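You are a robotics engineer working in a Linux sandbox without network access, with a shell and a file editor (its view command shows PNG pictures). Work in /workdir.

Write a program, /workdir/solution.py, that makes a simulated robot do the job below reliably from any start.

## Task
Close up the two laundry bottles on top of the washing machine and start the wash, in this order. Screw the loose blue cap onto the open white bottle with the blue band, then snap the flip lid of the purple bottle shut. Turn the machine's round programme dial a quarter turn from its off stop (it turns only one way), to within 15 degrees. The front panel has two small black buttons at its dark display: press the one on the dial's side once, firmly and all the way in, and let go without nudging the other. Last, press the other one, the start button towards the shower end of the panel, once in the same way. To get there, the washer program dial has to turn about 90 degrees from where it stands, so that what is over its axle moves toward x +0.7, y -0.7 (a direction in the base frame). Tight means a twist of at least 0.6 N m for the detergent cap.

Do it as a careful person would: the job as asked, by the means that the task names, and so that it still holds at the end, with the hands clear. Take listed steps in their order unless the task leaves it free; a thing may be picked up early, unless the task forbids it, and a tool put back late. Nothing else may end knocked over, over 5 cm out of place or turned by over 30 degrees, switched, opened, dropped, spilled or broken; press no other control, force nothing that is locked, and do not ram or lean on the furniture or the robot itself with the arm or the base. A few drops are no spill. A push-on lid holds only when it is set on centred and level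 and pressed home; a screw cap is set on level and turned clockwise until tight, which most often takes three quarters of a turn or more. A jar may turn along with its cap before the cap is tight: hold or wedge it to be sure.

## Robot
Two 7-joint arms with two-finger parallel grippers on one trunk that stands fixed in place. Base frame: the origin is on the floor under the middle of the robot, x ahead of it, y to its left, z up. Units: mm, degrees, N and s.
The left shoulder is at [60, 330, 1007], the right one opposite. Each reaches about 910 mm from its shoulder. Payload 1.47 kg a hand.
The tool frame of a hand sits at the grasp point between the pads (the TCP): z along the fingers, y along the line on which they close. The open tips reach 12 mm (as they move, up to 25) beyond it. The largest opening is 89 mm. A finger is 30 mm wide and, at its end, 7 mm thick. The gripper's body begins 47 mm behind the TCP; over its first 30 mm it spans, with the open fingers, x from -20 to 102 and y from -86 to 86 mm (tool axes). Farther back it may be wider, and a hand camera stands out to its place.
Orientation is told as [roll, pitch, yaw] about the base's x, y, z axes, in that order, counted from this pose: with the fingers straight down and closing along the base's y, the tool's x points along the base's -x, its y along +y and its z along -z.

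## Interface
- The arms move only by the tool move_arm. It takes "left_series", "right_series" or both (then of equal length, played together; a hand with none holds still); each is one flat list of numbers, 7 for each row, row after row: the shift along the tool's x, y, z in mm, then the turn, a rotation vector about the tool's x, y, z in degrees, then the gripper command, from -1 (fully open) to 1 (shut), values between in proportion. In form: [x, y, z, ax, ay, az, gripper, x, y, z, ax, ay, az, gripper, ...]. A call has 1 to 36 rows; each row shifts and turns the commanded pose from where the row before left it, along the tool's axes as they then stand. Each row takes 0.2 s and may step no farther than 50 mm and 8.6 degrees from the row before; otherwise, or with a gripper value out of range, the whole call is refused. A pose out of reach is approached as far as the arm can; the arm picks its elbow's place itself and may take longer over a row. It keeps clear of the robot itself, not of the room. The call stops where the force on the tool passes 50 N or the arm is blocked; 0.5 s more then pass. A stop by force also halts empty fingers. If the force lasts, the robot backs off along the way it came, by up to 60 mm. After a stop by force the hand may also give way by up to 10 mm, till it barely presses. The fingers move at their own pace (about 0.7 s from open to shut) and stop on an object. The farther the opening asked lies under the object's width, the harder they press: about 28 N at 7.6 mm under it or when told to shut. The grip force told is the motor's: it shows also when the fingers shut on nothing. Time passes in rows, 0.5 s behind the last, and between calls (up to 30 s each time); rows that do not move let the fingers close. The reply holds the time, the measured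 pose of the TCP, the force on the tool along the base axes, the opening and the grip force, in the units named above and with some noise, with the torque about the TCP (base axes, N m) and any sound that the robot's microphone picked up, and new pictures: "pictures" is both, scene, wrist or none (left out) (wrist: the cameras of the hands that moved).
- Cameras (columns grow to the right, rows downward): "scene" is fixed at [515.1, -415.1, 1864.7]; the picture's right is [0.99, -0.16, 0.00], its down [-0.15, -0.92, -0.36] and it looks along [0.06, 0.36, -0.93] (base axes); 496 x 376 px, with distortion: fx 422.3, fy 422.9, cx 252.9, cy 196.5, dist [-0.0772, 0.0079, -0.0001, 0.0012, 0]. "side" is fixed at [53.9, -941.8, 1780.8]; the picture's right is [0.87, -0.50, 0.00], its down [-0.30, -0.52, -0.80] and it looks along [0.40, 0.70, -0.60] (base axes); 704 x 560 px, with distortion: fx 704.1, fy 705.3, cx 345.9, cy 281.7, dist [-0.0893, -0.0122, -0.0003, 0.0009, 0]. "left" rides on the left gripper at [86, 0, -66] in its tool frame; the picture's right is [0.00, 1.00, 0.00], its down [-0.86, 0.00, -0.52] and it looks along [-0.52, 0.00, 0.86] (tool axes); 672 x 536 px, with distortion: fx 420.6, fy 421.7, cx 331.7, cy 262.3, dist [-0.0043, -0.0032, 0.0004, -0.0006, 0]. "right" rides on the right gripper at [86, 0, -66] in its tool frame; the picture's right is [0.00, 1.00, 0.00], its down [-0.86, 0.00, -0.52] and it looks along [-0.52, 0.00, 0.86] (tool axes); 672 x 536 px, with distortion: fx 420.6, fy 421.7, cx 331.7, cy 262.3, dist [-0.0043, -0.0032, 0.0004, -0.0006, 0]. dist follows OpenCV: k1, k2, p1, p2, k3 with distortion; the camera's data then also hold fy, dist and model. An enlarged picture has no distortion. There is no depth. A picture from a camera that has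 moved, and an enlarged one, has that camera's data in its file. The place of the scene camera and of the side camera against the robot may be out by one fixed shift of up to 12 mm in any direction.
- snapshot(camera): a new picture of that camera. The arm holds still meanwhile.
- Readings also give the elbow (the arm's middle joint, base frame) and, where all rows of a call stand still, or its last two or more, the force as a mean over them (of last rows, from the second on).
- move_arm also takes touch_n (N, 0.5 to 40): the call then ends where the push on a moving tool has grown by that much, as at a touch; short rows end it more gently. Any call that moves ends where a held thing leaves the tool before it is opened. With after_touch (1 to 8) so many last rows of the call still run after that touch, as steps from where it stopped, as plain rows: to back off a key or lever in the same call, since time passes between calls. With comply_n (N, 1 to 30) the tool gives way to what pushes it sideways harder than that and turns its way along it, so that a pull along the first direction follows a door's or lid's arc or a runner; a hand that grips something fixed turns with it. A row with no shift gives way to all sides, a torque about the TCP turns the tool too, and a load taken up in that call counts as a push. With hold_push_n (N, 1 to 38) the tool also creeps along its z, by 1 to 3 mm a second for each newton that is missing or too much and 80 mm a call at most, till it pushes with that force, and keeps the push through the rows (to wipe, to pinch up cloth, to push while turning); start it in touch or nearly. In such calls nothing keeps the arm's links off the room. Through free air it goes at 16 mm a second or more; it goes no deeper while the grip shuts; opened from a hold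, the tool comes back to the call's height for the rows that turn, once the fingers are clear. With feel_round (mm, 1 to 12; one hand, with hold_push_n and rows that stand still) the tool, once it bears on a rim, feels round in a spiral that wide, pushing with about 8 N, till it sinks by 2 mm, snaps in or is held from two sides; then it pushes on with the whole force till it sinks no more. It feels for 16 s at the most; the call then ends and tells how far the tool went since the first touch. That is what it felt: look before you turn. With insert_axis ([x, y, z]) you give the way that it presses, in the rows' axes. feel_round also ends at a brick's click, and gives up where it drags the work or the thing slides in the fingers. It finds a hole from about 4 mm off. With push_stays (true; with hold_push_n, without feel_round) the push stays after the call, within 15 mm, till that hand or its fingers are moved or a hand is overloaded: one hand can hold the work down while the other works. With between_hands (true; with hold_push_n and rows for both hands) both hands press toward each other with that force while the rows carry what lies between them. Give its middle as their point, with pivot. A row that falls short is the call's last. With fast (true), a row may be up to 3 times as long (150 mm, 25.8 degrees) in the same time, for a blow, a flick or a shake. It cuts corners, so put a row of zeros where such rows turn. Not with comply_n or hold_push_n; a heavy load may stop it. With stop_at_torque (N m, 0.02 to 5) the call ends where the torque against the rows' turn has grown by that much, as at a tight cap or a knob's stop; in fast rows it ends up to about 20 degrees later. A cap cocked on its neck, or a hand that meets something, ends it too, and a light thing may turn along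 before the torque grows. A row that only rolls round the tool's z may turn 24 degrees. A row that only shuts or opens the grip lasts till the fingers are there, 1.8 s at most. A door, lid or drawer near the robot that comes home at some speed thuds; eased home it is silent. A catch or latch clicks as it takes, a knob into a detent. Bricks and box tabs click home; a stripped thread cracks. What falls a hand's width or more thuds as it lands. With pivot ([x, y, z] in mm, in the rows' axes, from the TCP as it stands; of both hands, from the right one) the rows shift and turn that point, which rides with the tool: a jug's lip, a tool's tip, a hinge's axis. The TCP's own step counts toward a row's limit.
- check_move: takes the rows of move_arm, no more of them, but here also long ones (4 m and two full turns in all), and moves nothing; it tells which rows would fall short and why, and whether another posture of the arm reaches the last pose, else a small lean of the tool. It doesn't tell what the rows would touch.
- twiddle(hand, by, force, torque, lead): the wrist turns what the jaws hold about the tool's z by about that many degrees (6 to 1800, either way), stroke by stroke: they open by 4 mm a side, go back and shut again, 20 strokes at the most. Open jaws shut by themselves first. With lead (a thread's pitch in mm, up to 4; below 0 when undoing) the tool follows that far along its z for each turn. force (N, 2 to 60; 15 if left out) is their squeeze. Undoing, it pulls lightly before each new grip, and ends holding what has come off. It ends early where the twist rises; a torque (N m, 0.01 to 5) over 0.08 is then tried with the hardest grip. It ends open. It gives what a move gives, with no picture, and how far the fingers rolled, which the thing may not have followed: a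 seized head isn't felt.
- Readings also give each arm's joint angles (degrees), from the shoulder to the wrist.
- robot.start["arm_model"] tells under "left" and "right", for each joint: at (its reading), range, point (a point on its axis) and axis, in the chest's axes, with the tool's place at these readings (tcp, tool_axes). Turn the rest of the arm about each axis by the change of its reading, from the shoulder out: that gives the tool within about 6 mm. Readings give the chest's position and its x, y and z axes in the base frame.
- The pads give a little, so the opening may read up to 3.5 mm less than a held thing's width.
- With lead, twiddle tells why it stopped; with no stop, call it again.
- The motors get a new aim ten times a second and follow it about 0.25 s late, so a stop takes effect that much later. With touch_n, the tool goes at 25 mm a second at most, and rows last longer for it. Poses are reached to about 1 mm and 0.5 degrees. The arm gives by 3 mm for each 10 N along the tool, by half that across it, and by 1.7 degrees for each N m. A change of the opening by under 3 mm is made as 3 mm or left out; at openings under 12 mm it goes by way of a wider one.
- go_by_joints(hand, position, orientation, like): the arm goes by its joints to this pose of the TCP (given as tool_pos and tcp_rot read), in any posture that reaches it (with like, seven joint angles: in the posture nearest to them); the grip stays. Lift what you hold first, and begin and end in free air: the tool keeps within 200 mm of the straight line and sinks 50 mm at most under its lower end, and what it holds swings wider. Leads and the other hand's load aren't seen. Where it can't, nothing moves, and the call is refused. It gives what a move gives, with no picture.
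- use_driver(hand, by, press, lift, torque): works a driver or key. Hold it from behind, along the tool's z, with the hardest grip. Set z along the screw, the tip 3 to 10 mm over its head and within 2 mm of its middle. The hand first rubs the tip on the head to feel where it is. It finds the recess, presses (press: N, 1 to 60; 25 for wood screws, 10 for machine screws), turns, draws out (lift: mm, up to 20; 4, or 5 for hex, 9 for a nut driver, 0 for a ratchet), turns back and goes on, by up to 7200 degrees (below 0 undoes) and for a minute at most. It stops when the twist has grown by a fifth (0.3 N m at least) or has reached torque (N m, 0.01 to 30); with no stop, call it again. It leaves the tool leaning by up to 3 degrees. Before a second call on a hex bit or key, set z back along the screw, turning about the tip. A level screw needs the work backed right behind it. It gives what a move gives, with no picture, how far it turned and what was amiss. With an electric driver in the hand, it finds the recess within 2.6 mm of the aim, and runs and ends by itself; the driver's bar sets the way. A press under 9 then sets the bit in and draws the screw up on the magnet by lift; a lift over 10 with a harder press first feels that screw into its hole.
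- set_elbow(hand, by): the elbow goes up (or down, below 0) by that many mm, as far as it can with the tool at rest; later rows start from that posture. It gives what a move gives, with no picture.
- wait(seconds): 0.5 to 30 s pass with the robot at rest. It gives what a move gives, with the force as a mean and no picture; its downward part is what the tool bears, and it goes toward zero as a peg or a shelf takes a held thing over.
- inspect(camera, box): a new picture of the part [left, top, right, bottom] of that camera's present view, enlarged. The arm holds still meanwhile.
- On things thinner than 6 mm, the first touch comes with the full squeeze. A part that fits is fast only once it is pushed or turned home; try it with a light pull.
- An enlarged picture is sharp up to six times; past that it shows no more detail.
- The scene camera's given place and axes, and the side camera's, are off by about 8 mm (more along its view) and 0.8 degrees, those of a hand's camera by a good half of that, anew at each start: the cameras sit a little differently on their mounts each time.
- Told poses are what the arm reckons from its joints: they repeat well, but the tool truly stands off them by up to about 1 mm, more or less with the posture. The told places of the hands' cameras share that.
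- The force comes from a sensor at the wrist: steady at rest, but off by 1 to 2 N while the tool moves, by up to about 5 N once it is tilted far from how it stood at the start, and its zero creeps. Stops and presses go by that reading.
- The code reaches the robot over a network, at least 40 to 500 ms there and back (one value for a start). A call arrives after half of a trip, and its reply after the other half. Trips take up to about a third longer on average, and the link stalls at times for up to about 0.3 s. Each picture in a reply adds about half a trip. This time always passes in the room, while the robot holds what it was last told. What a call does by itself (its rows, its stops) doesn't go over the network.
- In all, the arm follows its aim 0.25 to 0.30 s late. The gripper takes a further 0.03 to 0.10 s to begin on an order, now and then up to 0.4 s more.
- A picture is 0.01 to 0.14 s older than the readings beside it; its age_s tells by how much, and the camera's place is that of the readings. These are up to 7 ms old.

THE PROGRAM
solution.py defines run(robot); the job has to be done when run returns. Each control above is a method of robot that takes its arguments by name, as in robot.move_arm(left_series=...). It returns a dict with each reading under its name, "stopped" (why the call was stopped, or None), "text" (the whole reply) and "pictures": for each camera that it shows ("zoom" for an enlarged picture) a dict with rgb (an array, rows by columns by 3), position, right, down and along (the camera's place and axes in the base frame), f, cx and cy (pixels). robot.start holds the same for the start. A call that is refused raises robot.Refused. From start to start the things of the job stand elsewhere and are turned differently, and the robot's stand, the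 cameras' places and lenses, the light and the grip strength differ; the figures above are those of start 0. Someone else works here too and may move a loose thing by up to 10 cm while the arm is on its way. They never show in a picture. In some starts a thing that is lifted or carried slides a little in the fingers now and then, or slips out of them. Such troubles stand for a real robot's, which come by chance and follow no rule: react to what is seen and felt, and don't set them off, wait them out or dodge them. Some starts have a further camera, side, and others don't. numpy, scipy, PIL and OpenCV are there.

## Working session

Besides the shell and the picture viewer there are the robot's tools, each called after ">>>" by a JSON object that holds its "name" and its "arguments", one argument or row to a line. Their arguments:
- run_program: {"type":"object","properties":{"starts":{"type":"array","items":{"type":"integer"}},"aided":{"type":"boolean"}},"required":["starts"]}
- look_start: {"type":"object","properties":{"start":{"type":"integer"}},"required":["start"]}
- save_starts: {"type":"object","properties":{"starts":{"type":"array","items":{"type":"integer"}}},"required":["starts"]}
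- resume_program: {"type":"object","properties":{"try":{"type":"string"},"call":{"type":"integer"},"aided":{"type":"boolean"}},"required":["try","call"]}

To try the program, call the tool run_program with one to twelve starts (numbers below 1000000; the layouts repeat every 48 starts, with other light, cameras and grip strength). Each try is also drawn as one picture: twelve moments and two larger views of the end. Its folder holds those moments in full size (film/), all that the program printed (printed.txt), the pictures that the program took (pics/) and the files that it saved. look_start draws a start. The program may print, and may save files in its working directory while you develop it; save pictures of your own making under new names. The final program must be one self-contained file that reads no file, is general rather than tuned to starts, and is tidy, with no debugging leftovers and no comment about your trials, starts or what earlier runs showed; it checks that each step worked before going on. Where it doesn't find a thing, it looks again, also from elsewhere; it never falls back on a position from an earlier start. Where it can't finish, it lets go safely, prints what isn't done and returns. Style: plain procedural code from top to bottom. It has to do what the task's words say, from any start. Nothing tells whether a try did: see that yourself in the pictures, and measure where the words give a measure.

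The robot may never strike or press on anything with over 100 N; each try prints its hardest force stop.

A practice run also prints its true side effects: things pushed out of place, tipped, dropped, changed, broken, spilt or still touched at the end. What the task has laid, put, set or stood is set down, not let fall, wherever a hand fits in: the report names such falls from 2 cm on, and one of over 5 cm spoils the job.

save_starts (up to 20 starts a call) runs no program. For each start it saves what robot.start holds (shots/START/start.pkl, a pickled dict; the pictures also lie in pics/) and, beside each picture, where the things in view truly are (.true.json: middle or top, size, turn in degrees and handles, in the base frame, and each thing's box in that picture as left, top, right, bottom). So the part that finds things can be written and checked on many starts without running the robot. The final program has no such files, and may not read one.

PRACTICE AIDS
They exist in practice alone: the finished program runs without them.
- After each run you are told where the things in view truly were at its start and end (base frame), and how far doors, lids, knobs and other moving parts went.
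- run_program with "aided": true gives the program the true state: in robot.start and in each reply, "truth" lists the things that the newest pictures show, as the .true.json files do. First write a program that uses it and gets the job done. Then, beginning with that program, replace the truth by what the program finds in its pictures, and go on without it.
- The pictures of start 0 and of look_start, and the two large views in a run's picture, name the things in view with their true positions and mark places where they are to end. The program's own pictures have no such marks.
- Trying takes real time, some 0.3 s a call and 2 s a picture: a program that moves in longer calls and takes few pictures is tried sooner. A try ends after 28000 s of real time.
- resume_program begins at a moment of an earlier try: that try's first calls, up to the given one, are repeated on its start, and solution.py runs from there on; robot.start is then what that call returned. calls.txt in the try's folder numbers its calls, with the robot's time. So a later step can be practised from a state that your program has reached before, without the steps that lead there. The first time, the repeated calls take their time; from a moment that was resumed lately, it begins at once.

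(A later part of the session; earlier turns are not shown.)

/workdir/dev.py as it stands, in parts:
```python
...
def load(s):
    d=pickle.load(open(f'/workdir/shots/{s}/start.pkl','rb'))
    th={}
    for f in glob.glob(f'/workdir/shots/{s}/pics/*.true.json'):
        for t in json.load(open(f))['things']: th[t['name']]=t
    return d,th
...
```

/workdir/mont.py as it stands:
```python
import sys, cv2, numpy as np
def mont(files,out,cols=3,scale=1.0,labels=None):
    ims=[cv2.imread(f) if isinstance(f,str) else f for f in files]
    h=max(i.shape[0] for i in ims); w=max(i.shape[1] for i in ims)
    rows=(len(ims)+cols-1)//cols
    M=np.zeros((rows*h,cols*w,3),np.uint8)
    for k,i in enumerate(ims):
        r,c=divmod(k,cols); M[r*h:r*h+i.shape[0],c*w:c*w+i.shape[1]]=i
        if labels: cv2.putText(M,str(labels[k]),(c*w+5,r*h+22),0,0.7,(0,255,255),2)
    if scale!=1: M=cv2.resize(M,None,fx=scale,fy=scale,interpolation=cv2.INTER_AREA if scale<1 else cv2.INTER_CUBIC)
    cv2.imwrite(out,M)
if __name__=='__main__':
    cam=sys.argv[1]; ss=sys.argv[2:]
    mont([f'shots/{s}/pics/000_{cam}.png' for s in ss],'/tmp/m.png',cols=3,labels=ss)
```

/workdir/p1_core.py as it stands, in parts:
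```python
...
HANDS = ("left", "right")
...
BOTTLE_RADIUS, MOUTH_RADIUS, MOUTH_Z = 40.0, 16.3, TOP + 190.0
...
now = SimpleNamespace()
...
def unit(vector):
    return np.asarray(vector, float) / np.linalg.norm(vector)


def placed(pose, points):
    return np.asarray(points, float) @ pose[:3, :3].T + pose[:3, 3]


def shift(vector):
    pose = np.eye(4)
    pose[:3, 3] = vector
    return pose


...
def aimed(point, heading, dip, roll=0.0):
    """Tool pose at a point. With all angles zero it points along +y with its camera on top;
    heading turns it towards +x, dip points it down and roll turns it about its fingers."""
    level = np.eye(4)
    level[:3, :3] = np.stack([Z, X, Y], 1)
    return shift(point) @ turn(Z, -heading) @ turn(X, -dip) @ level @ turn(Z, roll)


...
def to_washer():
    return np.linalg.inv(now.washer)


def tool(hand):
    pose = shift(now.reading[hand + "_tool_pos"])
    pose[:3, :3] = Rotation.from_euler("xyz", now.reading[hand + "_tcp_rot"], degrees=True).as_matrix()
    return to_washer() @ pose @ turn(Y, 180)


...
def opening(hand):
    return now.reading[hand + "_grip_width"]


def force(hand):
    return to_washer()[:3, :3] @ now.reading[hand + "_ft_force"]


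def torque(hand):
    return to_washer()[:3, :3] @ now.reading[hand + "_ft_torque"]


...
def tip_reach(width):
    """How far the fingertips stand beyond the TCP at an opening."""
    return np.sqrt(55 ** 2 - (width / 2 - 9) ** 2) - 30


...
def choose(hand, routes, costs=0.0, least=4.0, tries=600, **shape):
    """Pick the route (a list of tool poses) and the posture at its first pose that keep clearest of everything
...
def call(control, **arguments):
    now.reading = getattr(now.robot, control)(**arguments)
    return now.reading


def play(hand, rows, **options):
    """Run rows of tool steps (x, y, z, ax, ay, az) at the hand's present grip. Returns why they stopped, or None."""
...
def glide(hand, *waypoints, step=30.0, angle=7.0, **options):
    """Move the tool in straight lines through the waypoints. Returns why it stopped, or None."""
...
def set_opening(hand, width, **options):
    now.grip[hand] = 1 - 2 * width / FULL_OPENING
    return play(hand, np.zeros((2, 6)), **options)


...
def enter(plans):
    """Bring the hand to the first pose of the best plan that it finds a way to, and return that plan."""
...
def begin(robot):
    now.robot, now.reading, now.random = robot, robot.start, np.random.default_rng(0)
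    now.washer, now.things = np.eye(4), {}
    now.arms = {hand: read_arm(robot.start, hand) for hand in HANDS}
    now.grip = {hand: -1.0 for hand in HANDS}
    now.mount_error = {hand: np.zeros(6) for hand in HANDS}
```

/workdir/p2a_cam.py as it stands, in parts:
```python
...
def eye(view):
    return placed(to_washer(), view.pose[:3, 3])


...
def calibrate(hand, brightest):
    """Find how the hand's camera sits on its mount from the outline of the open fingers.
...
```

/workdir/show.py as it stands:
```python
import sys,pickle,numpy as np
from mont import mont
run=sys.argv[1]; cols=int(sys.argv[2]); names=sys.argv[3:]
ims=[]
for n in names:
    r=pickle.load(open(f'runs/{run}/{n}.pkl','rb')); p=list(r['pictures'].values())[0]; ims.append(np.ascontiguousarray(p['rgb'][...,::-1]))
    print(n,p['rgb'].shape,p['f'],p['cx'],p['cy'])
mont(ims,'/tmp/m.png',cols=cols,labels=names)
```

```bash
cd /workdir && cat > dbg.py <<'EOF'


# ---- development logging (not part of the final program)
import pickle as _pk, time as _tm
np.set_printoptions(precision=1, suppress=True, linewidth=200)
_n = [0]
_plain_call = call
def call(control, **arguments):
    r = _plain_call(control, **arguments)
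    _n[0] += 1
    hands = [h for h in HANDS if h + "_series" in arguments or arguments.get("hand") == h]
    opts = {k: v for k, v in arguments.items() if not k.endswith("series") and k not in ("position", "orientation", "like", "hand")}
    if control != "go_by_joints" or r["stopped"]:
        msg = "#%d t%.1f %s %s" % (_n[0], r["time"], control, opts)
        for h in hands:
            msg += " %s p%s F%s T%s w%.1f g%.0f" % (h[0], tool(h)[:3, 3], force(h), np.round(torque(h), 2).tolist(), opening(h), r[h + "_gripper_force"])
        extra = [l for l in r["text"].split("\n") if l.split(":")[0] not in r and l.strip() and "shown in" not in l]
        print(msg, "STOP " + str(r["stopped"]) if r["stopped"] else "", " | ".join(extra)[:400], {k: r[k] for k in r if "sound" in k or "heard" in k} or "")
    if r.get("pictures"):
        _pk.dump(dict(r, washer=now.washer, things=dict(now.things), mount=dict(now.mount_error)), open("s%03d.pkl" % _n[0], "wb"))
    return r
def truth(name=None):
    out = {}
    for t in now.reading.get("truth") or []:
        out[t["name"]] = (placed(to_washer(), t["centre"]).round(1).tolist(), {k: t[k] for k in ("yaw", "tilt", "now") if k in t})
    return out if name is None else out.get(name)
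def true_frame(robot):
    dial = [t for t in robot.start["truth"] if t["name"] == "washer program dial"][0]
    n = unit(dial["axis"]); T = np.eye(4); T[:3, 0] = n[1], -n[0], 0; T[:3, 1] = n; T[:2, 3] = dial["pivot"][:2]
    return T
EOF
cat > e4.py <<'EOF'
def backed(pose, distance): return pose @ shift((0, 0, -distance))
def run(robot):
    begin(robot); now.washer = true_frame(robot); print(truth())
    B = np.array(truth("detergent bottle")[0]); C = np.array([-46.7, 96.2, 861.])
    now.things = {"bottle": B, "cap": C, "purple": np.array([93, 165, 1083.]), "lid": np.array([93, 195, 1100.])}
    for h in HANDS: print(calibrate(h, robot.start["pictures"][h]["rgb"].mean(2).astype(np.float32)), now.mount_error[h])
    set_opening("left", 64)
    G = [aimed((C[0], C[1], 877.5), h, 90) for h in range(0, 360, 15)]
    p = enter(choose("left", [[backed(g, 110), g] for g in G], touch=("cap",))); print(p.index, p.gap, p.entry)
    call("snapshot", camera="left"); print(truth())
    glide("left", backed(p.route[1], 30)); call("snapshot", camera="left"); print(truth())
    glide("left", p.route[1], touch_n=8)
    set_opening("left", 0); print(now.reading["text"])
    call("snapshot", camera="left"); print(truth())
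    del now.things["cap"]
    glide("left", p.route[0]); call("snapshot", camera="left"); print(truth())
    G = [aimed((B[0], B[1], MOUTH_Z + 5), h, 90) for h in range(0, 360, 15)]
    pl = enter(choose("left", [[backed(g, 90), g] for g in G], touch=("bottle",))); print(pl.index, pl.gap, pl.entry)
    call("snapshot", camera="left"); print(truth())
    G = [aimed((B[0], B[1], 930), h, 0) for h in range(-40, 80, 10)]
    p = enter(choose("right", [[backed(g, 110), g] for g in G], touch=("bottle",), carried=("bottle",))); print(p.index, p.gap, p.entry)
    call("snapshot", camera="right"); print(truth())
    glide("right", p.route[1], touch_n=6); call("snapshot", camera="right")
    set_opening("right", 0); call("snapshot", camera="side"); print(truth())
    glide("left", backed(pl.route[1], 40)); call("snapshot", camera="left"); print(truth())
    glide("left", backed(pl.route[1], -10), touch_n=4); call("snapshot", camera="left"); print(truth())
    play("left", np.zeros((4, 6)), hold_push_n=10, feel_round=4); print(now.reading["text"]); call("snapshot", camera="left"); print(truth())
    call("inspect", camera="side", box=[250,150,450,330])
    call("twiddle", hand="left", by=720, force=20, torque=0.9, lead=3); print(now.reading["text"])
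    call("snapshot", camera="left"); print(truth())
    now.grip["left"] = 1 - 2 * 64 / 89
    glide("left", backed(tool("left"), 80)); call("snapshot", camera="left"); print(truth())
    glide("right", shift((0, 0, 4)) @ tool("right"), shift((-70, 0, 4)) @ tool("right"))
    glide("right", shift((0, 0, -8)) @ tool("right"), touch_n=5)
    set_opening("right", 89); glide("right", backed(tool("right"), 110)); call("snapshot", camera="right"); print(truth())
EOF
cat p1_core.py p2a_cam.py dbg.py e4.py > solution.py
```

```text
(no output)
```

>>> {"name": "run_program", "arguments": {
  "starts": [14],
  "aided": true
}}

```text
start 14: the program crashed; ended at 7 s after 6 calls; force stops 0; side effects: none; picture: runs/010_start14/film.png
truly, at the start (base frame, mm): detergent bottle middle [504.0, 40.0, 945.0], turned 19.0 degrees; wool wash flip lid middle [737.0, -97.0, 1098.0], turned to 120.0 degrees (shut 0.0, open 150.0); washer program dial middle [519.0, -184.0, 783.0], turned to 0.0 degrees (shut 0.0, open 310.0); washer temperature button middle [625.0, -269.0, 758.0], slid to -0.0 (shut 0.0, open 3.0); washer start button middle [705.0, -348.0, 758.0], slid to -0.0 (shut 0.0, open 3.0); toilet roll middle [750.0, 212.0, 1172.0], turned -72.0 degrees; detergent cap middle [566.0, -71.0, 861.0], turned -135.0 degrees; toilet roll middle [757.0, 205.0, 1027.0], turned -41.0 degrees; wool wash middle [714.0, -120.0, 966.0], turned -45.0 degrees; toilet roll middle [854.0, 117.0, 1172.0], turned -25.0 degrees; left tall cabinet door middle [667.0, 184.0, 1586.0], turned to 0.0 degrees (shut 0.0, open 105.0); toilet roll middle [844.0, 128.0, 1027.0], turned 53.0 degrees
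truly, at the end (base frame, mm): detergent bottle middle [504.0, 40.0, 945.0], turned 19.0 degrees; wool wash flip lid middle [737.0, -97.0, 1098.0], turned to 120.0 degrees (shut 0.0, open 150.0); washer program dial middle [519.0, -184.0, 783.0], turned to 0.0 degrees (shut 0.0, open 310.0); washer temperature button middle [625.0, -269.0, 758.0], slid to -0.0 (shut 0.0, open 3.0); washer start button middle [705.0, -348.0, 758.0], slid to -0.0 (shut 0.0, open 3.0); detergent cap middle [566.0, -71.0, 861.0], turned -135.0 degrees; wool wash middle [714.0, -120.0, 966.0], turned -45.0 degrees; detergent drawer middle [444.0, 40.0, 764.0], slid to 0.0 (shut 0.0, open 170.0); jar lid middle [866.0, -124.0, 991.0], turned -135.0 degrees; scent bead jar middle [866.0, -124.0, 917.0], turned -135.0 degrees; toilet roll middle [757.0, 205.0, 1027.0], turned -41.0 degrees; toilet roll middle [839.0, 126.0, 929.0], turned 6.0 degrees; toilet roll middle [844.0, 128.0, 1027.0], turned 53.0 degrees; toilet roll middle [760.0, 211.0, 929.0], turned -88.0 degrees; toilet roll middle [921.0, 42.0, 1027.0], turned 147.0 degrees; toilet roll middle [920.0, 43.0, 929.0], turned 100.0 degrees
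truly, parts that move: wool wash flip lid turns from 0 (shut) to 150 (open) degrees: 120 at the start, 120 to 120 on the way, 120 at the end; washer program dial turns from 0 (shut) to 310 (open) degrees: 0 at the start, 0 to 0 on the way, 0 at the end; washer temperature button slides from 0 (shut) to 3 (open) mm: -0 at the start, -0 to -0 on the way, -0 at the end; washer start button slides from 0 (shut) to 3 (open) mm: -0 at the start, -0 to -0 on the way, -0 at the end; left tall cabinet door turns from 0 (shut) to 105 (open) degrees: 0 at the start, 0 to 0 on the way, 0 at the end; detergent drawer slides from 0 (shut) to 170 (open) mm: 0 at the start, 0 to 0 on the way, 0 at the end
{'detergent bottle': ([-169.0, 130.8, 945.0], {'yaw': 19.0, 'tilt': 0}), 'wool wash flip lid': ([92.6, 198.7, 1098.0], {'now': 120.0}), 'washer program dial': ([0.0, -17.0, 783.0], {'now': 0.0}), 'washer temperature button': ([135.1, -2.1, 758.0], {'now': -0.0}), 'washer start button': ([247.5, -1.4, 758.0], {'now': -0.0}), 'toilet roll': ([9.2, 433.5, 1027.0], {'yaw': 53.0, 'tilt': 0}), 'detergent cap': ([-46.7, 96.2, 861.0], {'yaw': -135.0, 'tilt': 0}), 'wool wash': ([92.6, 166.2, 966.0], {'yaw': -45.0, 'tilt': 0}), 'left tall cabinet door': ([-155.6, 347.9, 1586.0], {'now': 0.0})}
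0.6354166666666666 [-2.8  0.1  6.5 -0.1 -1.3  0.3  0. ]
0.8020833333333334 [ 1.7 -0.6 -0.3 -0.2  0.2 -0.2  0. ]
#1 t1.7 move_arm {} l p[-191.1   94.1 1228.7] F[-0.1 -0.1  0. ] T[-0.0, -0.01, 0.0] w64.1 g0   
15 6.607824894861665 [  30.1   38.    14.2   61.1   -8.8   81.9 -137.4]
Traceback (most recent call last):
  File "solution.py", line 595, in run
    call("snapshot", camera="left"); print(truth())
    ~~~~^^^^^^^^^^^^^^^^^^^^^^^^^^^
  File "solution.py", line 569, in call
    msg = "#%d t%.1f %s %s" % (_n[0], r["time"], control, opts)
                                      ~^^^^^^^^
KeyError: 'time'
```

```bash
cd /workdir && python - <<'EOF'
import pickle
print(pickle.load(open('runs/004_start0/a1.pkl','rb')).keys(), pickle.load(open('runs/004_start0/a1.pkl','rb'))['text'])
s=open('p1_core.py').read()
s=s.replace("now.reading = getattr(now.robot, control)(**arguments)","now.reading = {**now.reading, \"pictures\": {}, **getattr(now.robot, control)(**arguments)}")
open('p1_core.py','w').write(s)
s=open('e4.py').read().replace('touch=("cap",)','touch=("cap","washer")'); open('e4.py','w').write(s)
EOF
cat p1_core.py p2a_cam.py dbg.py e4.py > solution.py
```

```text
dict_keys(['stopped', 'text', 'taken', 'truth', 'pictures']) taken
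```

>>> {"name": "run_program", "arguments": {
  "starts": [14],
  "aided": true
}}

```text
start 14: the program ran to its end; ended at 110 s after 53 calls; force stops 0; side effects: none; picture: runs/011_start14/film.png
truly, at the start (base frame, mm): detergent bottle middle [504.0, 40.0, 945.0], turned 19.0 degrees; wool wash flip lid middle [737.0, -97.0, 1098.0], turned to 120.0 degrees (shut 0.0, open 150.0); washer program dial middle [519.0, -184.0, 783.0], turned to 0.0 degrees (shut 0.0, open 310.0); washer temperature button middle [625.0, -269.0, 758.0], slid to -0.0 (shut 0.0, open 3.0); washer start button middle [705.0, -348.0, 758.0], slid to -0.0 (shut 0.0, open 3.0); toilet roll middle [750.0, 212.0, 1172.0], turned -72.0 degrees; detergent cap middle [566.0, -71.0, 861.0], turned -135.0 degrees; toilet roll middle [757.0, 205.0, 1027.0], turned -41.0 degrees; wool wash middle [714.0, -120.0, 966.0], turned -45.0 degrees; toilet roll middle [854.0, 117.0, 1172.0], turned -25.0 degrees; left tall cabinet door middle [667.0, 184.0, 1586.0], turned to 0.0 degrees (shut 0.0, open 105.0); toilet roll middle [844.0, 128.0, 1027.0], turned 53.0 degrees
truly, at the end (base frame, mm): detergent bottle middle [455.0, 90.0, 945.0], turned 18.0 degrees; wool wash flip lid middle [737.0, -97.0, 1098.0], turned to 120.0 degrees (shut 0.0, open 150.0); washer program dial middle [519.0, -184.0, 783.0], turned to 0.0 degrees (shut 0.0, open 310.0); washer temperature button middle [625.0, -269.0, 758.0], slid to -0.0 (shut 0.0, open 3.0); washer start button middle [705.0, -348.0, 758.0], slid to -0.0 (shut 0.0, open 3.0); detergent cap middle [455.0, 90.0, 1032.0], turned -113.0 degrees; detergent drawer middle [444.0, 40.0, 764.0], slid to 0.0 (shut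 0.0, open 170.0); wool wash middle [714.0, -120.0, 966.0], turned -45.0 degrees; toilet roll middle [750.0, 212.0, 1172.0], turned -72.0 degrees; toilet roll middle [757.0, 205.0, 1027.0], turned -41.0 degrees; toilet roll middle [854.0, 117.0, 1172.0], turned -25.0 degrees; toilet roll middle [844.0, 128.0, 1027.0], turned 53.0 degrees; toilet roll middle [667.0, 299.0, 929.0], turned -135.0 degrees; toilet roll middle [760.0, 211.0, 929.0], turned -88.0 degrees; toilet roll middle [839.0, 126.0, 929.0], turned 6.0 degrees; jar lid middle [866.0, -124.0, 991.0], turned -135.0 degrees
truly, parts that move: wool wash flip lid turns from 0 (shut) to 150 (open) degrees: 120 at the start, 120 to 120 on the way, 120 at the end; washer program dial turns from 0 (shut) to 310 (open) degrees: 0 at the start, 0 to 0 on the way, 0 at the end; washer temperature button slides from 0 (shut) to 3 (open) mm: -0 at the start, -0 to -0 on the way, -0 at the end; washer start button slides from 0 (shut) to 3 (open) mm: -0 at the start, -0 to -0 on the way, -0 at the end; left tall cabinet door turns from 0 (shut) to 105 (open) degrees: 0 at the start, 0 to 0 on the way, 0 at the end; detergent drawer slides from 0 (shut) to 170 (open) mm: 0 at the start, 0 to 0 on the way, 0 at the end
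135.1, -2.1, 758.0], {'now': -0.0}), 'washer start button': ([247.5, -1.4, 758.0], {'now': -0.0}), 'detergent cap': ([-169.7, 130.1, 1032.0], {'yaw': -113.0, 'tilt': 0}), 'detergent drawer': ([-211.4, 88.4, 764.0], {'now': 0.0}), 'wool wash': ([92.6, 166.2, 966.0], {'yaw': -45.0, 'tilt': 0}), 'toilet roll': ([24.0, 432.7, 1172.0], {'yaw': -25.0, 'tilt': 0}), 'scent bead jar': ([202.9, 270.8, 917.0], {'yaw': -135.0, 'tilt': 0})}
#47 t103.8 move_arm {} l p[-168.8  131.7 1128.6] F[ 0.2  0.1 -0.4] T[0.01, 0.04, -0.01] w63.3 g0   
#48 t103.8 snapshot {'camera': 'left'}   
{'detergent bottle': ([-169.7, 130.1, 945.0], {'yaw': 18.0, 'tilt': 0}), 'wool wash flip lid': ([92.6, 198.7, 1098.0], {'now': 120.0}), 'washer program dial': ([0.0, -17.0, 783.0], {'now': 0.0}), 'washer temperature button': ([135.1, -2.1, 758.0], {'now': -0.0}), 'washer start button': ([247.5, -1.4, 758.0], {'now': -0.0}), 'detergent cap': ([-169.0, 130.8, 1032.0], {'yaw': -113.0, 'tilt': 0}), 'detergent drawer': ([-211.4, 88.4, 764.0], {'now': 0.0}), 'wool wash': ([92.6, 166.2, 966.0], {'yaw': -45.0, 'tilt': 0}), 'toilet roll': ([9.2, 433.5, 1027.0], {'yaw': 53.0, 'tilt': 0}), 'scent bead jar': ([202.9, 270.8, 917.0], {'yaw': -135.0, 'tilt': 0})}
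#49 t105.6 move_arm {} r p[-238.2  130.5  934.3] F[-0.1  1.2 -1.4] T[-0.17, -0.14, 0.11] w70.3 g27   
#50 t107.0 move_arm {'touch_n': 5} r p[-238.6  131.   930.4] F[-0.1  1.8  0.9] T[-0.09, -0.16, 0.13] w70.3 g27 STOP stopped in row 1 (right hand): the force on the tool changed by as much as was asked; the commanded pose now lies on the row's line, as far along as the tool got  
#51 t108.3 move_arm {} r p[-238.6  131.   930.5] F[0.2 1.3 2.3] T[-0.23, -0.19, 0.15] w88.8 g0   
#52 t109.9 move_arm {} r p[-168.2   46.3  930.3] F[0.2 0.8 1.8] T[-0.17, -0.14, 0.11] w88.8 g0   
#53 t109.9 snapshot {'camera': 'right'}   
{'detergent bottle': ([-239.0, 131.5, 945.0], {'yaw': 18.0, 'tilt': 0}), 'wool wash flip lid': ([92.6, 198.7, 1098.0], {'now': 120.0}), 'washer program dial': ([0.0, -17.0, 783.0], {'now': 0.0}), 'washer temperature button': ([135.1, -2.1, 758.0], {'now': -0.0}), 'washer start button': ([247.5, -1.4, 758.0], {'now': -0.0}), 'detergent cap': ([-239.0, 131.5, 1032.0], {'yaw': -113.0, 'tilt': 0}), 'detergent drawer': ([-211.4, 88.4, 764.0], {'now': 0.0}), 'wool wash': ([92.6, 166.2, 966.0], {'yaw': -45.0, 'tilt': 0}), 'toilet roll': ([7.1, 428.5, 929.0], {'yaw': 6.0, 'tilt': 0}), 'jar lid': ([202.9, 270.8, 991.0], {'yaw': -135.0, 'tilt': 0})}
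```

```bash
cd /workdir && python - <<'EOF'
import re,ast
for l in open('runs/011_start14/printed.txt'):
    if l.startswith("{'"):
        d=ast.literal_eval(l); print('   ',{k[10:]:v for k,v in d.items() if k in('detergent bottle','detergent cap')})
    elif re.match(r'(left|right|chest|time)',l) and 'joint' not in l or 'snapshot' in l: pass
    else: print(l.rstrip()[:420])
EOF
```

```text
    {'bottle': ([-169.0, 130.8, 945.0], {'yaw': 19.0, 'tilt': 0}), 'cap': ([-46.7, 96.2, 861.0], {'yaw': -135.0, 'tilt': 0})}
0.6354166666666666 [-2.8  0.1  6.5 -0.1 -1.3  0.3  0. ]
0.8020833333333334 [ 1.7 -0.6 -0.3 -0.2  0.2 -0.2  0. ]
#1 t1.4 move_arm {} l p[-191.1   94.1 1228.7] F[0. 0. 0.] T[-0.0, -0.01, 0.0] w64.1 g0
16 25.120387877911867 [  23.    39.7   26.7   60.8  -16.8   83.  -148.7]
    {'bottle': ([-169.0, 130.8, 945.0], {'yaw': 19.0, 'tilt': 0}), 'cap': ([-46.7, 96.2, 861.0], {'yaw': -135.0, 'tilt': 0})}
#7 t8.0 move_arm {} l p[-46.5  96.7 907.9] F[0.  0.4 0. ] T[-0.06, -0.0, -0.01] w64.1 g0
    {'bottle': ([-169.0, 130.8, 945.0], {'yaw': 19.0, 'tilt': 0}), 'cap': ([-46.7, 96.2, 861.0], {'yaw': -135.0, 'tilt': 0})}
#9 t10.2 move_arm {'touch_n': 8} l p[-46.7  96.1 877.4] F[0.1 0.1 0.3] T[-0.01, 0.01, 0.0] w64.1 g0
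#10 t11.7 move_arm {} l p[-46.5  95.5 876.6] F[0.  0.  0.1] T[0.01, -0.01, 0.0] w42.8 g28
left_joint angles: [21.9, 42.1, 24.4, 75.1, -17.2, 66.7, -147.4]
right_joint angles: [67.0, -38.7, -23.2, 100.9, -15.6, 114.5, -138.2]
left joints allow a turn about the tool's z of: [30.0, -350.0]
    {'bottle': ([-169.0, 130.8, 945.0], {'yaw': 19.0, 'tilt': 0}), 'cap': ([-46.7, 94.8, 861.0], {'yaw': -135.0, 'tilt': 0})}
#12 t13.7 move_arm {} l p[-47.2  95.6 988.2] F[-0.1 -0.2  0.1] T[0.04, -0.02, 0.0] w42.8 g28
    {'bottle': ([-169.0, 130.8, 945.0], {'yaw': 19.0, 'tilt': 0}), 'cap': ([-47.4, 95.5, 972.0], {'yaw': -135.0, 'tilt': 1})}
15 10.810580342942345 [  18.8   13.8   17.8   72.7   -4.2   94.2 -144.1]
    {'bottle': ([-169.0, 130.8, 945.0], {'yaw': 19.0, 'tilt': 0}), 'cap': ([-169.0, 130.8, 1119.0], {'yaw': -120.0, 'tilt': 0})}
0 11.023492373683666 [  42.8   26.4  -42.7  132.8  105.6  101.5 -149.9]
    {'bottle': ([-169.0, 130.8, 945.0], {'yaw': 19.0, 'tilt': 0}), 'cap': ([-168.3, 130.1, 1119.0], {'yaw': -120.0, 'tilt': 0})}
#34 t40.6 move_arm {'touch_n': 6} r p[-168.6  131.7  931. ] F[0.4 0.8 1.8] T[-0.17, -0.14, 0.11] w88.8 g0
#36 t42.4 move_arm {} r p[-168.4  130.5  930.5] F[0.9 1.5 1.9] T[-0.12, -0.3, 0.11] w70.3 g27
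    {'bottle': ([-169.7, 131.5, 945.0], {'yaw': 18.0, 'tilt': 0}), 'cap': ([-169.0, 130.8, 1119.0], {'yaw': -120.0, 'tilt': 0})}
#38 t43.8 move_arm {} l p[-169.3  131.5 1084.9] F[-0.1 -0.1  0.4] T[0.02, -0.01, -0.01] w42.8 g28
    {'bottle': ([-169.7, 131.5, 945.0], {'yaw': 18.0, 'tilt': 0}), 'cap': ([-169.0, 130.8, 1069.0], {'yaw': -120.0, 'tilt': 0})}
#40 t46.6 move_arm {'touch_n': 4} l p[-169.4  131.2 1052.2] F[-0.2 -0.1  0.3] T[-0.0, -0.03, 0.0] w42.8 g28 STOP stopped in row 2 (left hand): the force on the tool changed by as much as was asked; the commanded pose now lies on the row's line, as far along as the tool got
    {'bottle': ([-169.0, 130.8, 945.0], {'yaw': 18.0, 'tilt': 0}), 'cap': ([-169.0, 130.8, 1036.0], {'yaw': -120.0, 'tilt': 0})}
#42 t64.2 move_arm {'hold_push_n': 10, 'feel_round': 4} l p[-168.9  130.6 1052.1] F[-1.8  0.5  8.4] T[0.07, 0.01, -0.02] w42.8 g28
left_joint angles: [15.8, 10.3, 19.5, 91.1, -3.8, 78.8, -143.6]
right_joint angles: [48.0, 27.6, -32.3, 126.6, 117.5, 90.0, -147.4]
left joints allow a turn about the tool's z of: [30.0, -320.0]
the left tool went since the first touch: [0.0, 0.0, -0.2]
    {'bottle': ([-169.0, 130.8, 945.0], {'yaw': 18.0, 'tilt': 0}), 'cap': ([-169.0, 130.8, 1036.0], {'yaw': -120.0, 'tilt': 0})}
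#44 t64.2 inspect {'camera': 'side', 'box': [250, 150, 450, 330]}
#45 t102.2 twiddle {'by': 720, 'force': 20, 'torque': 0.9, 'lead': 3} l p[-169.1  131.5 1049. ] F[ 0.1 -0.1 -0.1] T[0.01, 0.01, -0.01] w63.3 g0 STOP the twist at the wrist rose to the torque asked for
left_joint angles: [13.7, 10.8, 22.0, 91.1, -4.5, 78.9, -129.2]
right_joint angles: [48.1, 27.5, -32.2, 126.7, 117.6, 89.7, -147.4]
fingers rolled: 346.0
strokes: 4
stopped: the twist at the wrist rose to the torque asked for
    {'bottle': ([-169.7, 130.1, 945.0], {'yaw': 18.0, 'tilt': 0}), 'cap': ([-169.7, 130.1, 1032.0], {'yaw': -113.0, 'tilt': 0})}
#47 t103.8 move_arm {} l p[-168.8  131.7 1128.6] F[ 0.2  0.1 -0.4] T[0.01, 0.04, -0.01] w63.3 g0
    {'bottle': ([-169.7, 130.1, 945.0], {'yaw': 18.0, 'tilt': 0}), 'cap': ([-169.0, 130.8, 1032.0], {'yaw': -113.0, 'tilt': 0})}
#49 t105.6 move_arm {} r p[-238.2  130.5  934.3] F[-0.1  1.2 -1.4] T[-0.17, -0.14, 0.11] w70.3 g27
#50 t107.0 move_arm {'touch_n': 5} r p[-238.6  131.   930.4] F[-0.1  1.8  0.9] T[-0.09, -0.16, 0.13] w70.3 g27 STOP stopped in row 1 (right hand): the force on the tool changed by as much as was asked; the commanded pose now lies on the row's line, as far along as the tool got
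#51 t108.3 move_arm {} r p[-238.6  131.   930.5] F[0.2 1.3 2.3] T[-0.23, -0.19, 0.15] w88.8 g0
#52 t109.9 move_arm {} r p[-168.2   46.3  930.3] F[0.2 0.8 1.8] T[-0.17, -0.14, 0.11] w88.8 g0
    {'bottle': ([-239.0, 131.5, 945.0], {'yaw': 18.0, 'tilt': 0}), 'cap': ([-239.0, 131.5, 1032.0], {'yaw': -113.0, 'tilt': 0})}
```

View /workdir/runs/011_start14/film.png

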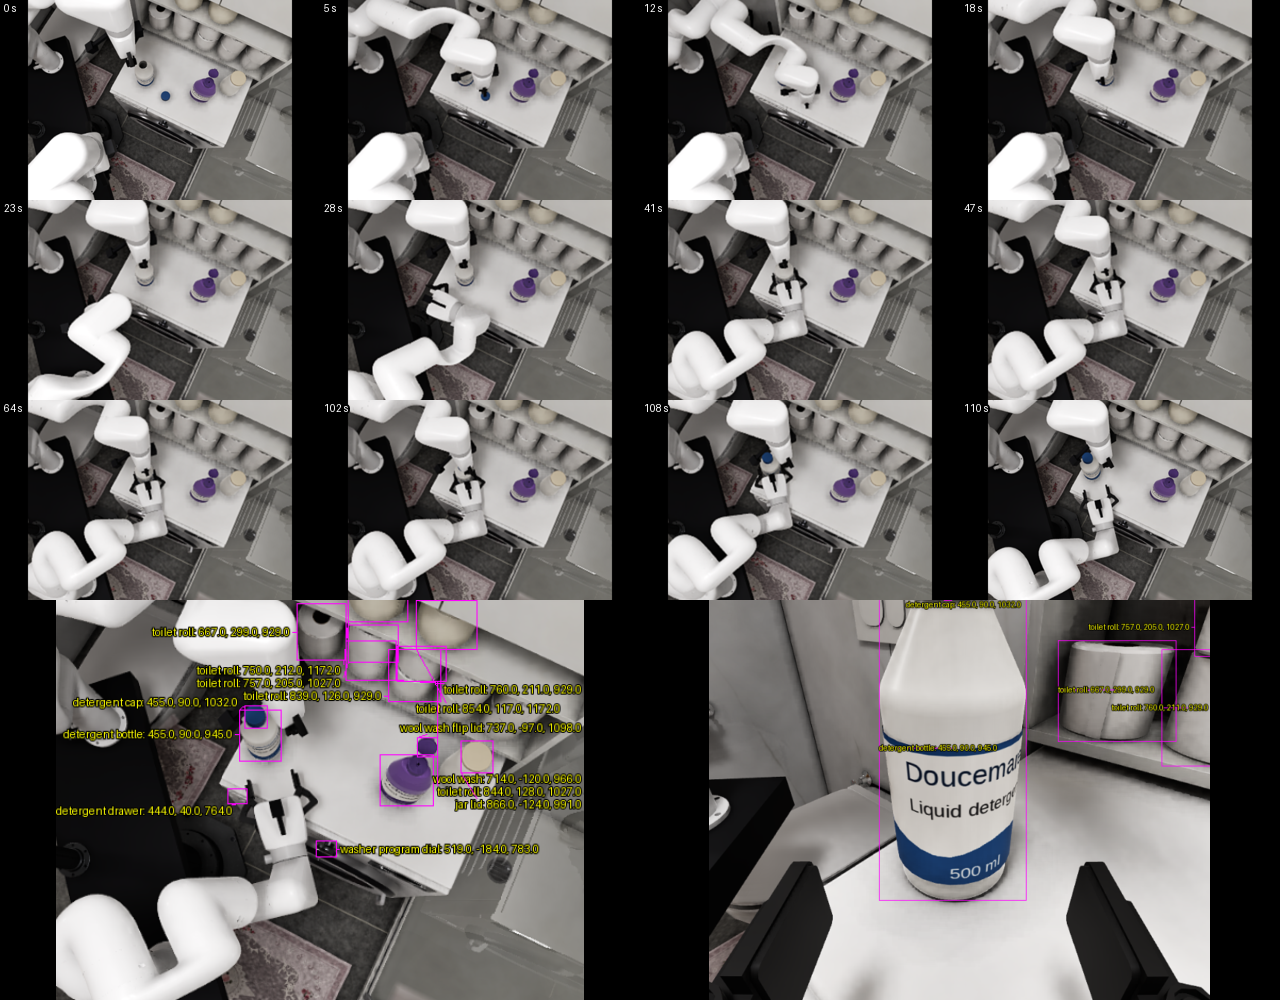

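```bash
cd /workdir && ls runs/011_start14/*.pkl | tr '\n' ' '; python show.py 011_start14 4 s006 s008 s011 s013 s016 s033 s035 s039 s041 s044 s046 s048 2>&1 | tail -1; python -c "
import cv2; m=cv2.imread('/tmp/m.png'); cv2.imwrite('/tmp/m.png',cv2.resize(m,None,fx=.66,fy=.66,interpolation=cv2.INTER_AREA))"
```

```text
runs/011_start14/s006.pkl runs/011_start14/s008.pkl runs/011_start14/s011.pkl runs/011_start14/s013.pkl runs/011_start14/s018.pkl runs/011_start14/s033.pkl runs/011_start14/s035.pkl runs/011_start14/s037.pkl runs/011_start14/s039.pkl runs/011_start14/s041.pkl runs/011_start14/s043.pkl runs/011_start14/s044.pkl runs/011_start14/s046.pkl runs/011_start14/s048.pkl runs/011_start14/s053.pkl FileNotFoundError: [Errno 2] No such file or directory: 'runs/011_start14/s016.pkl'
```

```bash
cd /workdir && cat > show.py <<'EOF'
import sys,pickle,glob,os,numpy as np
from mont import mont
run=glob.glob('runs/'+sys.argv[1]+'*')[0]; cols=int(sys.argv[2]); scale=float(sys.argv[3]); names=sys.argv[4:] or sorted(os.path.basename(f)[1:-4] for f in glob.glob(run+'/s*.pkl'))
ims=[];lab=[]
for n in names:
    r=pickle.load(open(f'{run}/s{int(n):03d}.pkl','rb'))
    for k,p in r['pictures'].items(): ims.append(np.ascontiguousarray(p['rgb'][...,::-1])); lab.append(f'{n} {k}')
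mont(ims,'/tmp/m.png',cols=cols,labels=lab,scale=scale)
EOF
python show.py 011 4 0.66 6 8 11 13 18 33 35 39 41 44 46 48
```

```text
(no output)
```

View /tmp/m.png

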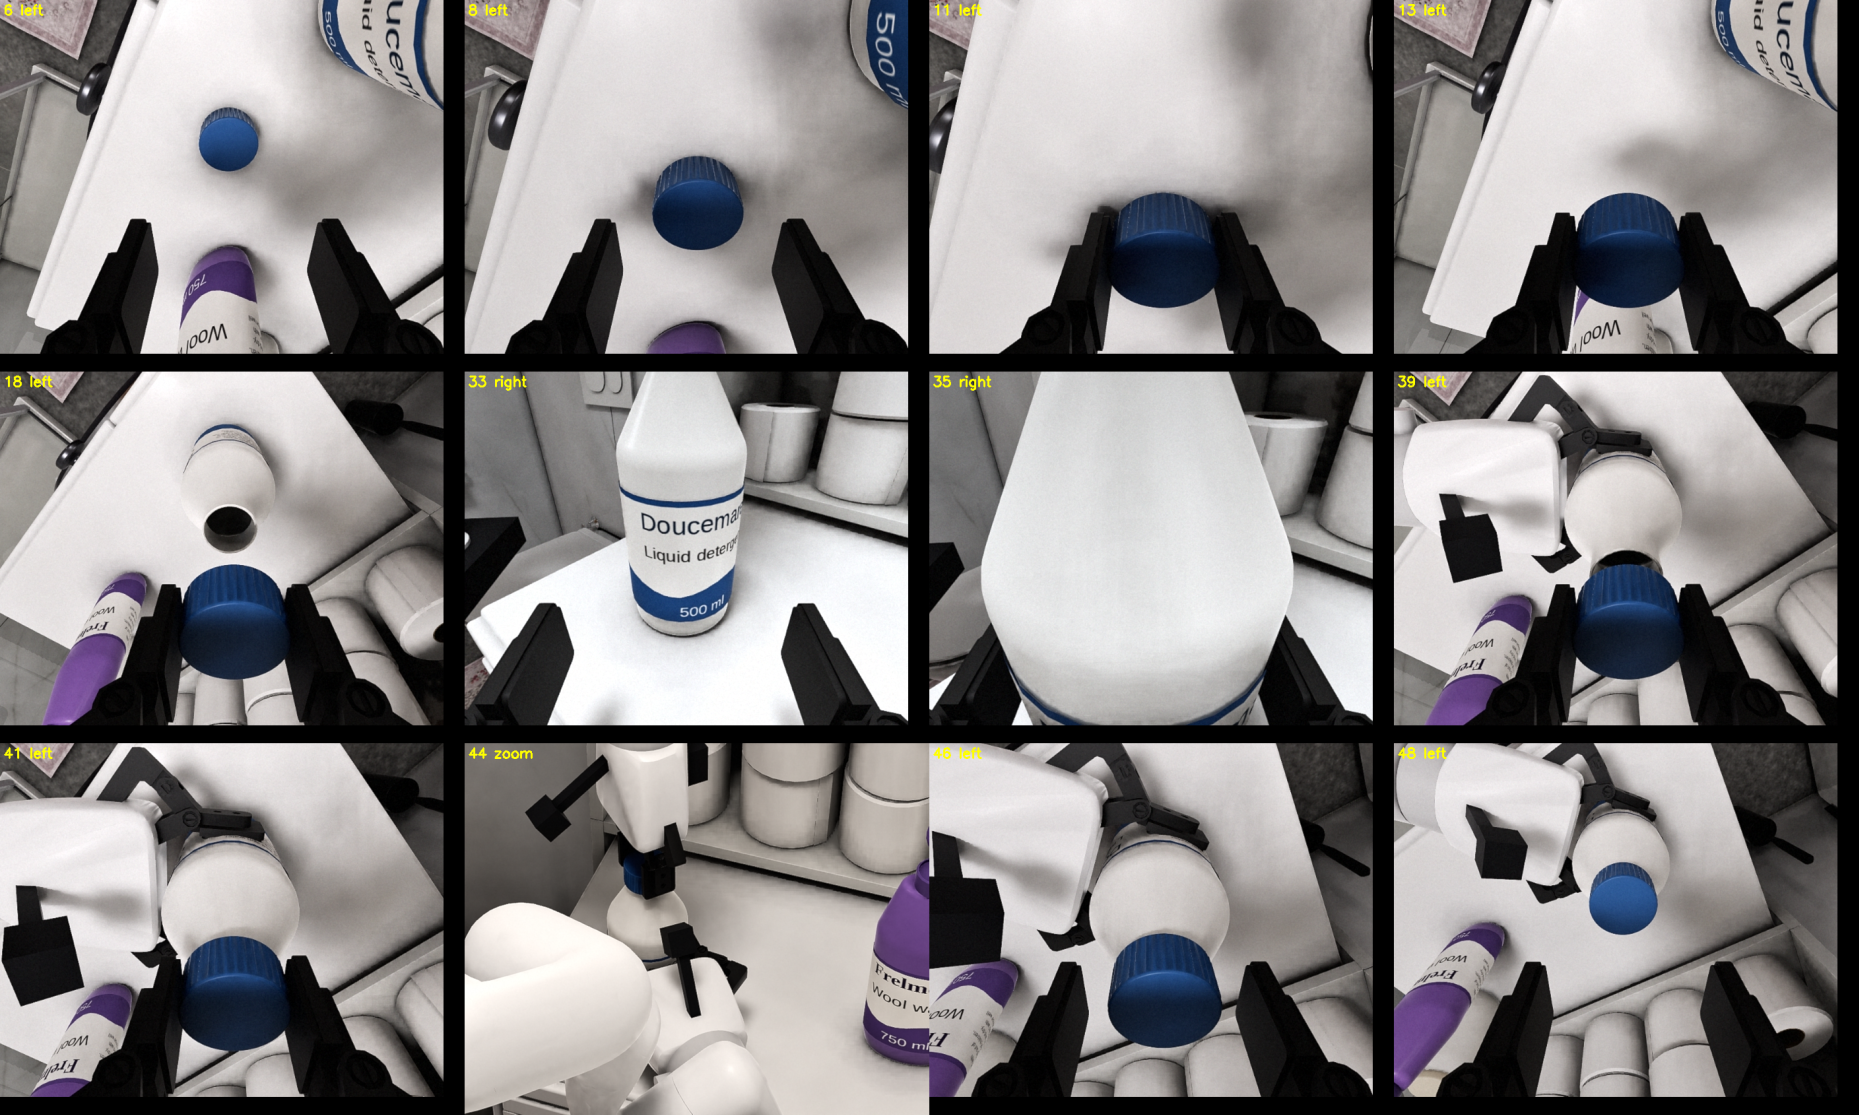

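```bash
cd /workdir && python - <<'EOF'
s=open('dbg.py').read()
s=s.replace('''        out[t["name"]] =''','''        if t["name"] in ("detergent bottle", "detergent cap", "wool wash", "wool wash flip lid") or name or t.get("now"):
          out[t["name"]] =''')
s=s.replace('''if l.split(":")[0] not in r and l.strip() and "shown in" not in l]''','''if l.split(":")[0].replace("_", " ").split(" ")[0] not in ("left", "right", "chest", "time", "taken") and l.strip() and "shown in" not in l and "stopped" not in l]''')
s=s.replace('''"STOP " + str(r["stopped"]) if''','''"STOP " + str(r["stopped"])[:110] if''')
s=s.replace(''', {k: r[k] for k in r if "sound" in k or "heard" in k} or "")''',')')
open('dbg.py','w').write(s)
EOF
cat > e5.py <<'EOF'
def backed(pose, distance): return pose @ shift((0, 0, -distance))
def corner_at(point, heading, dip, roll, push):
    pose = aimed((0, 0, 0), heading, dip, roll)
    corners = placed(pose, [(x, y, tip_reach(0)) for x in (-15, 15) for y in (-7, 7)])
    depth = corners @ push
    return shift(point - corners[depth > depth.max() - 1].mean(0)) @ pose
def run(robot):
    begin(robot); now.washer = true_frame(robot); print(truth())
    B = np.array(truth("detergent bottle")[0]); C = np.array([-46.7, 96.2, 861.])
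    now.things = {"bottle": B, "cap": C, "purple": np.array([93, 165, 1083.]), "lid": np.array([93, 195, 1100.])}
    set_opening("left", 0)
    H = np.array([93, 185.5, 1083.])
    def edge(a, r=32, t=8):
        a = np.radians(a); return H + np.array([6, -r * np.cos(a) + t * np.sin(a), r * np.sin(a) + t * np.cos(a)])
    routes = []
    for heading in (65, 75, 85, 95):
        for dip in (5, 12, 20):
            off = placed(aimed((0, 0, 0), heading, dip), (-15, 7, tip_reach(0)))
            P = [aimed(edge(a) - off, heading, dip) for a in (130, 110, 90, 70, 50, 30, 15)]
            P[0] = shift((0, 8, 0)) @ P[0]
            routes.append([backed(P[0], 70)] + P)
    p = enter(choose("left", routes, touch=("lid", "purple"))); print(p.index, p.gap, p.entry)
    call("snapshot", camera="left"); print(truth())
    for pose in p.route[1:]:
        glide("left", pose, step=3, touch_n=4); call("snapshot", camera="left"); print(truth())
    for k in range(14):
        glide("left", shift((0, 0, -2)) @ tool("left"), step=1); print(truth())
        if force("left")[2] > 30: break
        if k % 4 == 0: call("snapshot", camera="left"); print(truth())
    glide("left", shift((0, 0, 30)) @ tool("left")); glide("left", backed(tool("left"), 90)); call("snapshot", camera="left"); print(truth())
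    set_opening("right", 66)
    routes = [[aimed((0, v, 783), 0, 0, r) for v, r in ((-140, r0), (-37, r0), (-37, r0 + 90), (-120, r0 + 90))] for r0 in (-45, 135)]
    p = enter(choose("right", routes, touch=("dial", "door"), least=0)); print(p.index, p.gap, p.entry)
    call("snapshot", camera="right")
    glide("right", p.route[1], touch_n=5); call("snapshot", camera="right")
    set_opening("right", 0)
    for k in range(6):
        play("right", [(0, 0, 0, 0, 0, 5)] * 3, stop_at_torque=1.0); call("snapshot", camera="right"); print(truth("washer program dial"))
    set_opening("right", 66); glide("right", p.route[3]); call("snapshot", camera="right"); print(truth())
    set_opening("right", 0)
    for u in (135, 248):
        routes = [[shift((0, -d, 0)) @ corner_at((u, -3.5, 758), h, dip, r, Y) for d in (90, 12, 0)] for h in (-20, 20, 35) for dip in (15, 25) for r in (0, 90, -90)]
        p = enter(choose("right", routes, touch=("washer",))); print(p.index, p.gap, p.entry)
        call("snapshot", camera="right")
        glide("right", shift((0, -4, 0)) @ p.route[2], touch_n=5)
        goal = tool("right")
        for k in range(18):
            play("right", [np.r_[tool("right")[:3, :3].T @ Y, 0, 0, 0]])
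            if force("right")[1] < -30: break
            if k % 2: call("snapshot", camera="right"); print(truth())
        glide("right", p.route[0]); call("snapshot", camera="right")
EOF
cat p1_core.py p2a_cam.py dbg.py e5.py > solution.py
```

```text
(no output)
```

>>> {"name": "run_program", "arguments": {
  "starts": [14],
  "aided": true
}}

```text
start 14: the program crashed; ended at 54 s after 49 calls; force stops 0; side effects: none; picture: runs/012_start14/film.png
truly, at the start (base frame, mm): detergent bottle middle [504.0, 40.0, 945.0], turned 19.0 degrees; wool wash flip lid middle [737.0, -97.0, 1098.0], turned to 120.0 degrees (shut 0.0, open 150.0); washer program dial middle [519.0, -184.0, 783.0], turned to 0.0 degrees (shut 0.0, open 310.0); washer temperature button middle [625.0, -269.0, 758.0], slid to -0.0 (shut 0.0, open 3.0); washer start button middle [705.0, -348.0, 758.0], slid to -0.0 (shut 0.0, open 3.0); toilet roll middle [750.0, 212.0, 1172.0], turned -72.0 degrees; detergent cap middle [566.0, -71.0, 861.0], turned -135.0 degrees; toilet roll middle [757.0, 205.0, 1027.0], turned -41.0 degrees; wool wash middle [714.0, -120.0, 966.0], turned -45.0 degrees; toilet roll middle [854.0, 117.0, 1172.0], turned -25.0 degrees; left tall cabinet door middle [667.0, 184.0, 1586.0], turned to 0.0 degrees (shut 0.0, open 105.0); toilet roll middle [844.0, 128.0, 1027.0], turned 53.0 degrees
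truly, at the end (base frame, mm): detergent bottle middle [504.0, 40.0, 945.0], turned 19.0 degrees; wool wash flip lid middle [714.0, -120.0, 1089.0], turned to 5.9 degrees (shut 0.0, open 150.0); washer program dial middle [519.0, -184.0, 783.0], turned to 0.0 degrees (shut 0.0, open 310.0); washer temperature button middle [625.0, -269.0, 758.0], slid to -0.0 (shut 0.0, open 3.0); washer start button middle [705.0, -348.0, 758.0], slid to -0.0 (shut 0.0, open 3.0); wool wash middle [714.0, -120.0, 966.0], turned -45.0 degrees; toilet roll middle [854.0, 117.0, 1172.0], turned -25.0 degrees; jar lid middle [866.0, -124.0, 991.0], turned -135.0 degrees; toilet roll middle [750.0, 212.0, 1172.0], turned -72.0 degrees; detergent cap middle [566.0, -71.0, 861.0], turned -135.0 degrees; toilet roll middle [844.0, 128.0, 1027.0], turned 53.0 degrees; toilet roll middle [757.0, 205.0, 1027.0], turned -41.0 degrees; toilet roll middle [921.0, 42.0, 1027.0], turned 147.0 degrees; scent bead jar middle [866.0, -124.0, 917.0], turned -135.0 degrees; toilet roll middle [839.0, 126.0, 929.0], turned 6.0 degrees; toilet roll middle [760.0, 211.0, 929.0], turned -88.0 degrees
truly, parts that move: wool wash flip lid turns from 0 (shut) to 150 (open) degrees: 120 at the start, 4.7 to 120 on the way, 5.9 at the end; washer program dial turns from 0 (shut) to 310 (open) degrees: 0 at the start, 0 to 0 on the way, 0 at the end; washer temperature button slides from 0 (shut) to 3 (open) mm: -0 at the start, -0 to -0 on the way, -0 at the end; washer start button slides from 0 (shut) to 3 (open) mm: -0 at the start, -0 to -0 on the way, -0 at the end; left tall cabinet door turns from 0 (shut) to 105 (open) degrees: 0 at the start, 0 to 0 on the way, 0 at the end
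 79.8  161.9 1113.2] F[-1.7 -0.8 12.9] T[0.04, -0.19, 0.03] w0.0 g22  
{'detergent bottle': ([-169.0, 130.8, 945.0], {'yaw': 19.0, 'tilt': 0}), 'wool wash flip lid': ([92.6, 166.2, 1089.0], {'now': 4.9}), 'wool wash': ([92.6, 166.2, 967.0], {'yaw': -45.0, 'tilt': 0}), 'detergent cap': ([-46.7, 96.2, 861.0], {'yaw': -135.0, 'tilt': 0})}
#43 t48.1 move_arm {} l p[  79.8  161.9 1113.1] F[-1.  -1.4 14.4] T[0.02, -0.25, 0.04] w0.0 g22  
{'detergent bottle': ([-169.0, 130.8, 945.0], {'yaw': 19.0, 'tilt': 0}), 'wool wash flip lid': ([92.6, 166.2, 1089.0], {'now': 4.8}), 'wool wash': ([92.6, 166.2, 967.0], {'yaw': -45.0, 'tilt': 0}), 'detergent cap': ([-46.7, 96.2, 861.0], {'yaw': -135.0, 'tilt': 0})}
#44 t48.1 snapshot {'camera': 'left'}  
{'detergent bottle': ([-169.0, 130.8, 945.0], {'yaw': 19.0, 'tilt': 0}), 'wool wash flip lid': ([92.6, 166.2, 1089.0], {'now': 4.8}), 'wool wash': ([92.6, 166.2, 967.0], {'yaw': -45.0, 'tilt': 0}), 'detergent cap': ([-46.7, 96.2, 861.0], {'yaw': -135.0, 'tilt': 0})}
#45 t49.5 move_arm {} l p[  79.8  161.9 1113. ] F[-1.9 -1.2 16.2] T[0.03, -0.24, 0.01] w0.0 g21  
{'detergent bottle': ([-169.0, 130.8, 945.0], {'yaw': 19.0, 'tilt': 0}), 'wool wash flip lid': ([92.6, 166.2, 1089.0], {'now': 4.7}), 'wool wash': ([92.6, 166.2, 967.0], {'yaw': -45.0, 'tilt': 0}), 'detergent cap': ([-46.7, 96.2, 861.0], {'yaw': -135.0, 'tilt': 0})}
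#46 t50.5 move_arm {} l p[  81.   162.3 1124.6] F[-0.1 -0.4  0.1] T[0.04, -0.0, 0.03] w0.0 g22  
#47 t51.9 move_arm {} l p[  -3.7  154.6 1155.2] F[0.1 0.3 0.4] T[0.0, 0.03, -0.04] w0.0 g22  
#48 t51.9 snapshot {'camera': 'left'}  
{'detergent bottle': ([-169.0, 130.8, 945.0], {'yaw': 19.0, 'tilt': 0}), 'wool wash flip lid': ([92.6, 166.2, 1089.0], {'now': 5.9}), 'wool wash': ([92.6, 166.2, 966.0], {'yaw': -45.0, 'tilt': 0}), 'detergent cap': ([-46.7, 96.2, 861.0], {'yaw': -135.0, 'tilt': 0})}
#49 t53.8 move_arm {} r p[-107.1 -216.9 1229.8] F[ 0.2 -0.4  0.1] T[0.05, 0.04, 0.0] w66.1 g0  
Traceback (most recent call last):
  File "solution.py", line 619, in run
    p = enter(choose("right", routes, touch=("dial", "door"), least=0)); print(p.index, p.gap, p.entry)
  File "solution.py", line 447, in enter
    raise Trouble("the arm found no clear way")
<run_path>.Trouble: the arm found no clear way
```

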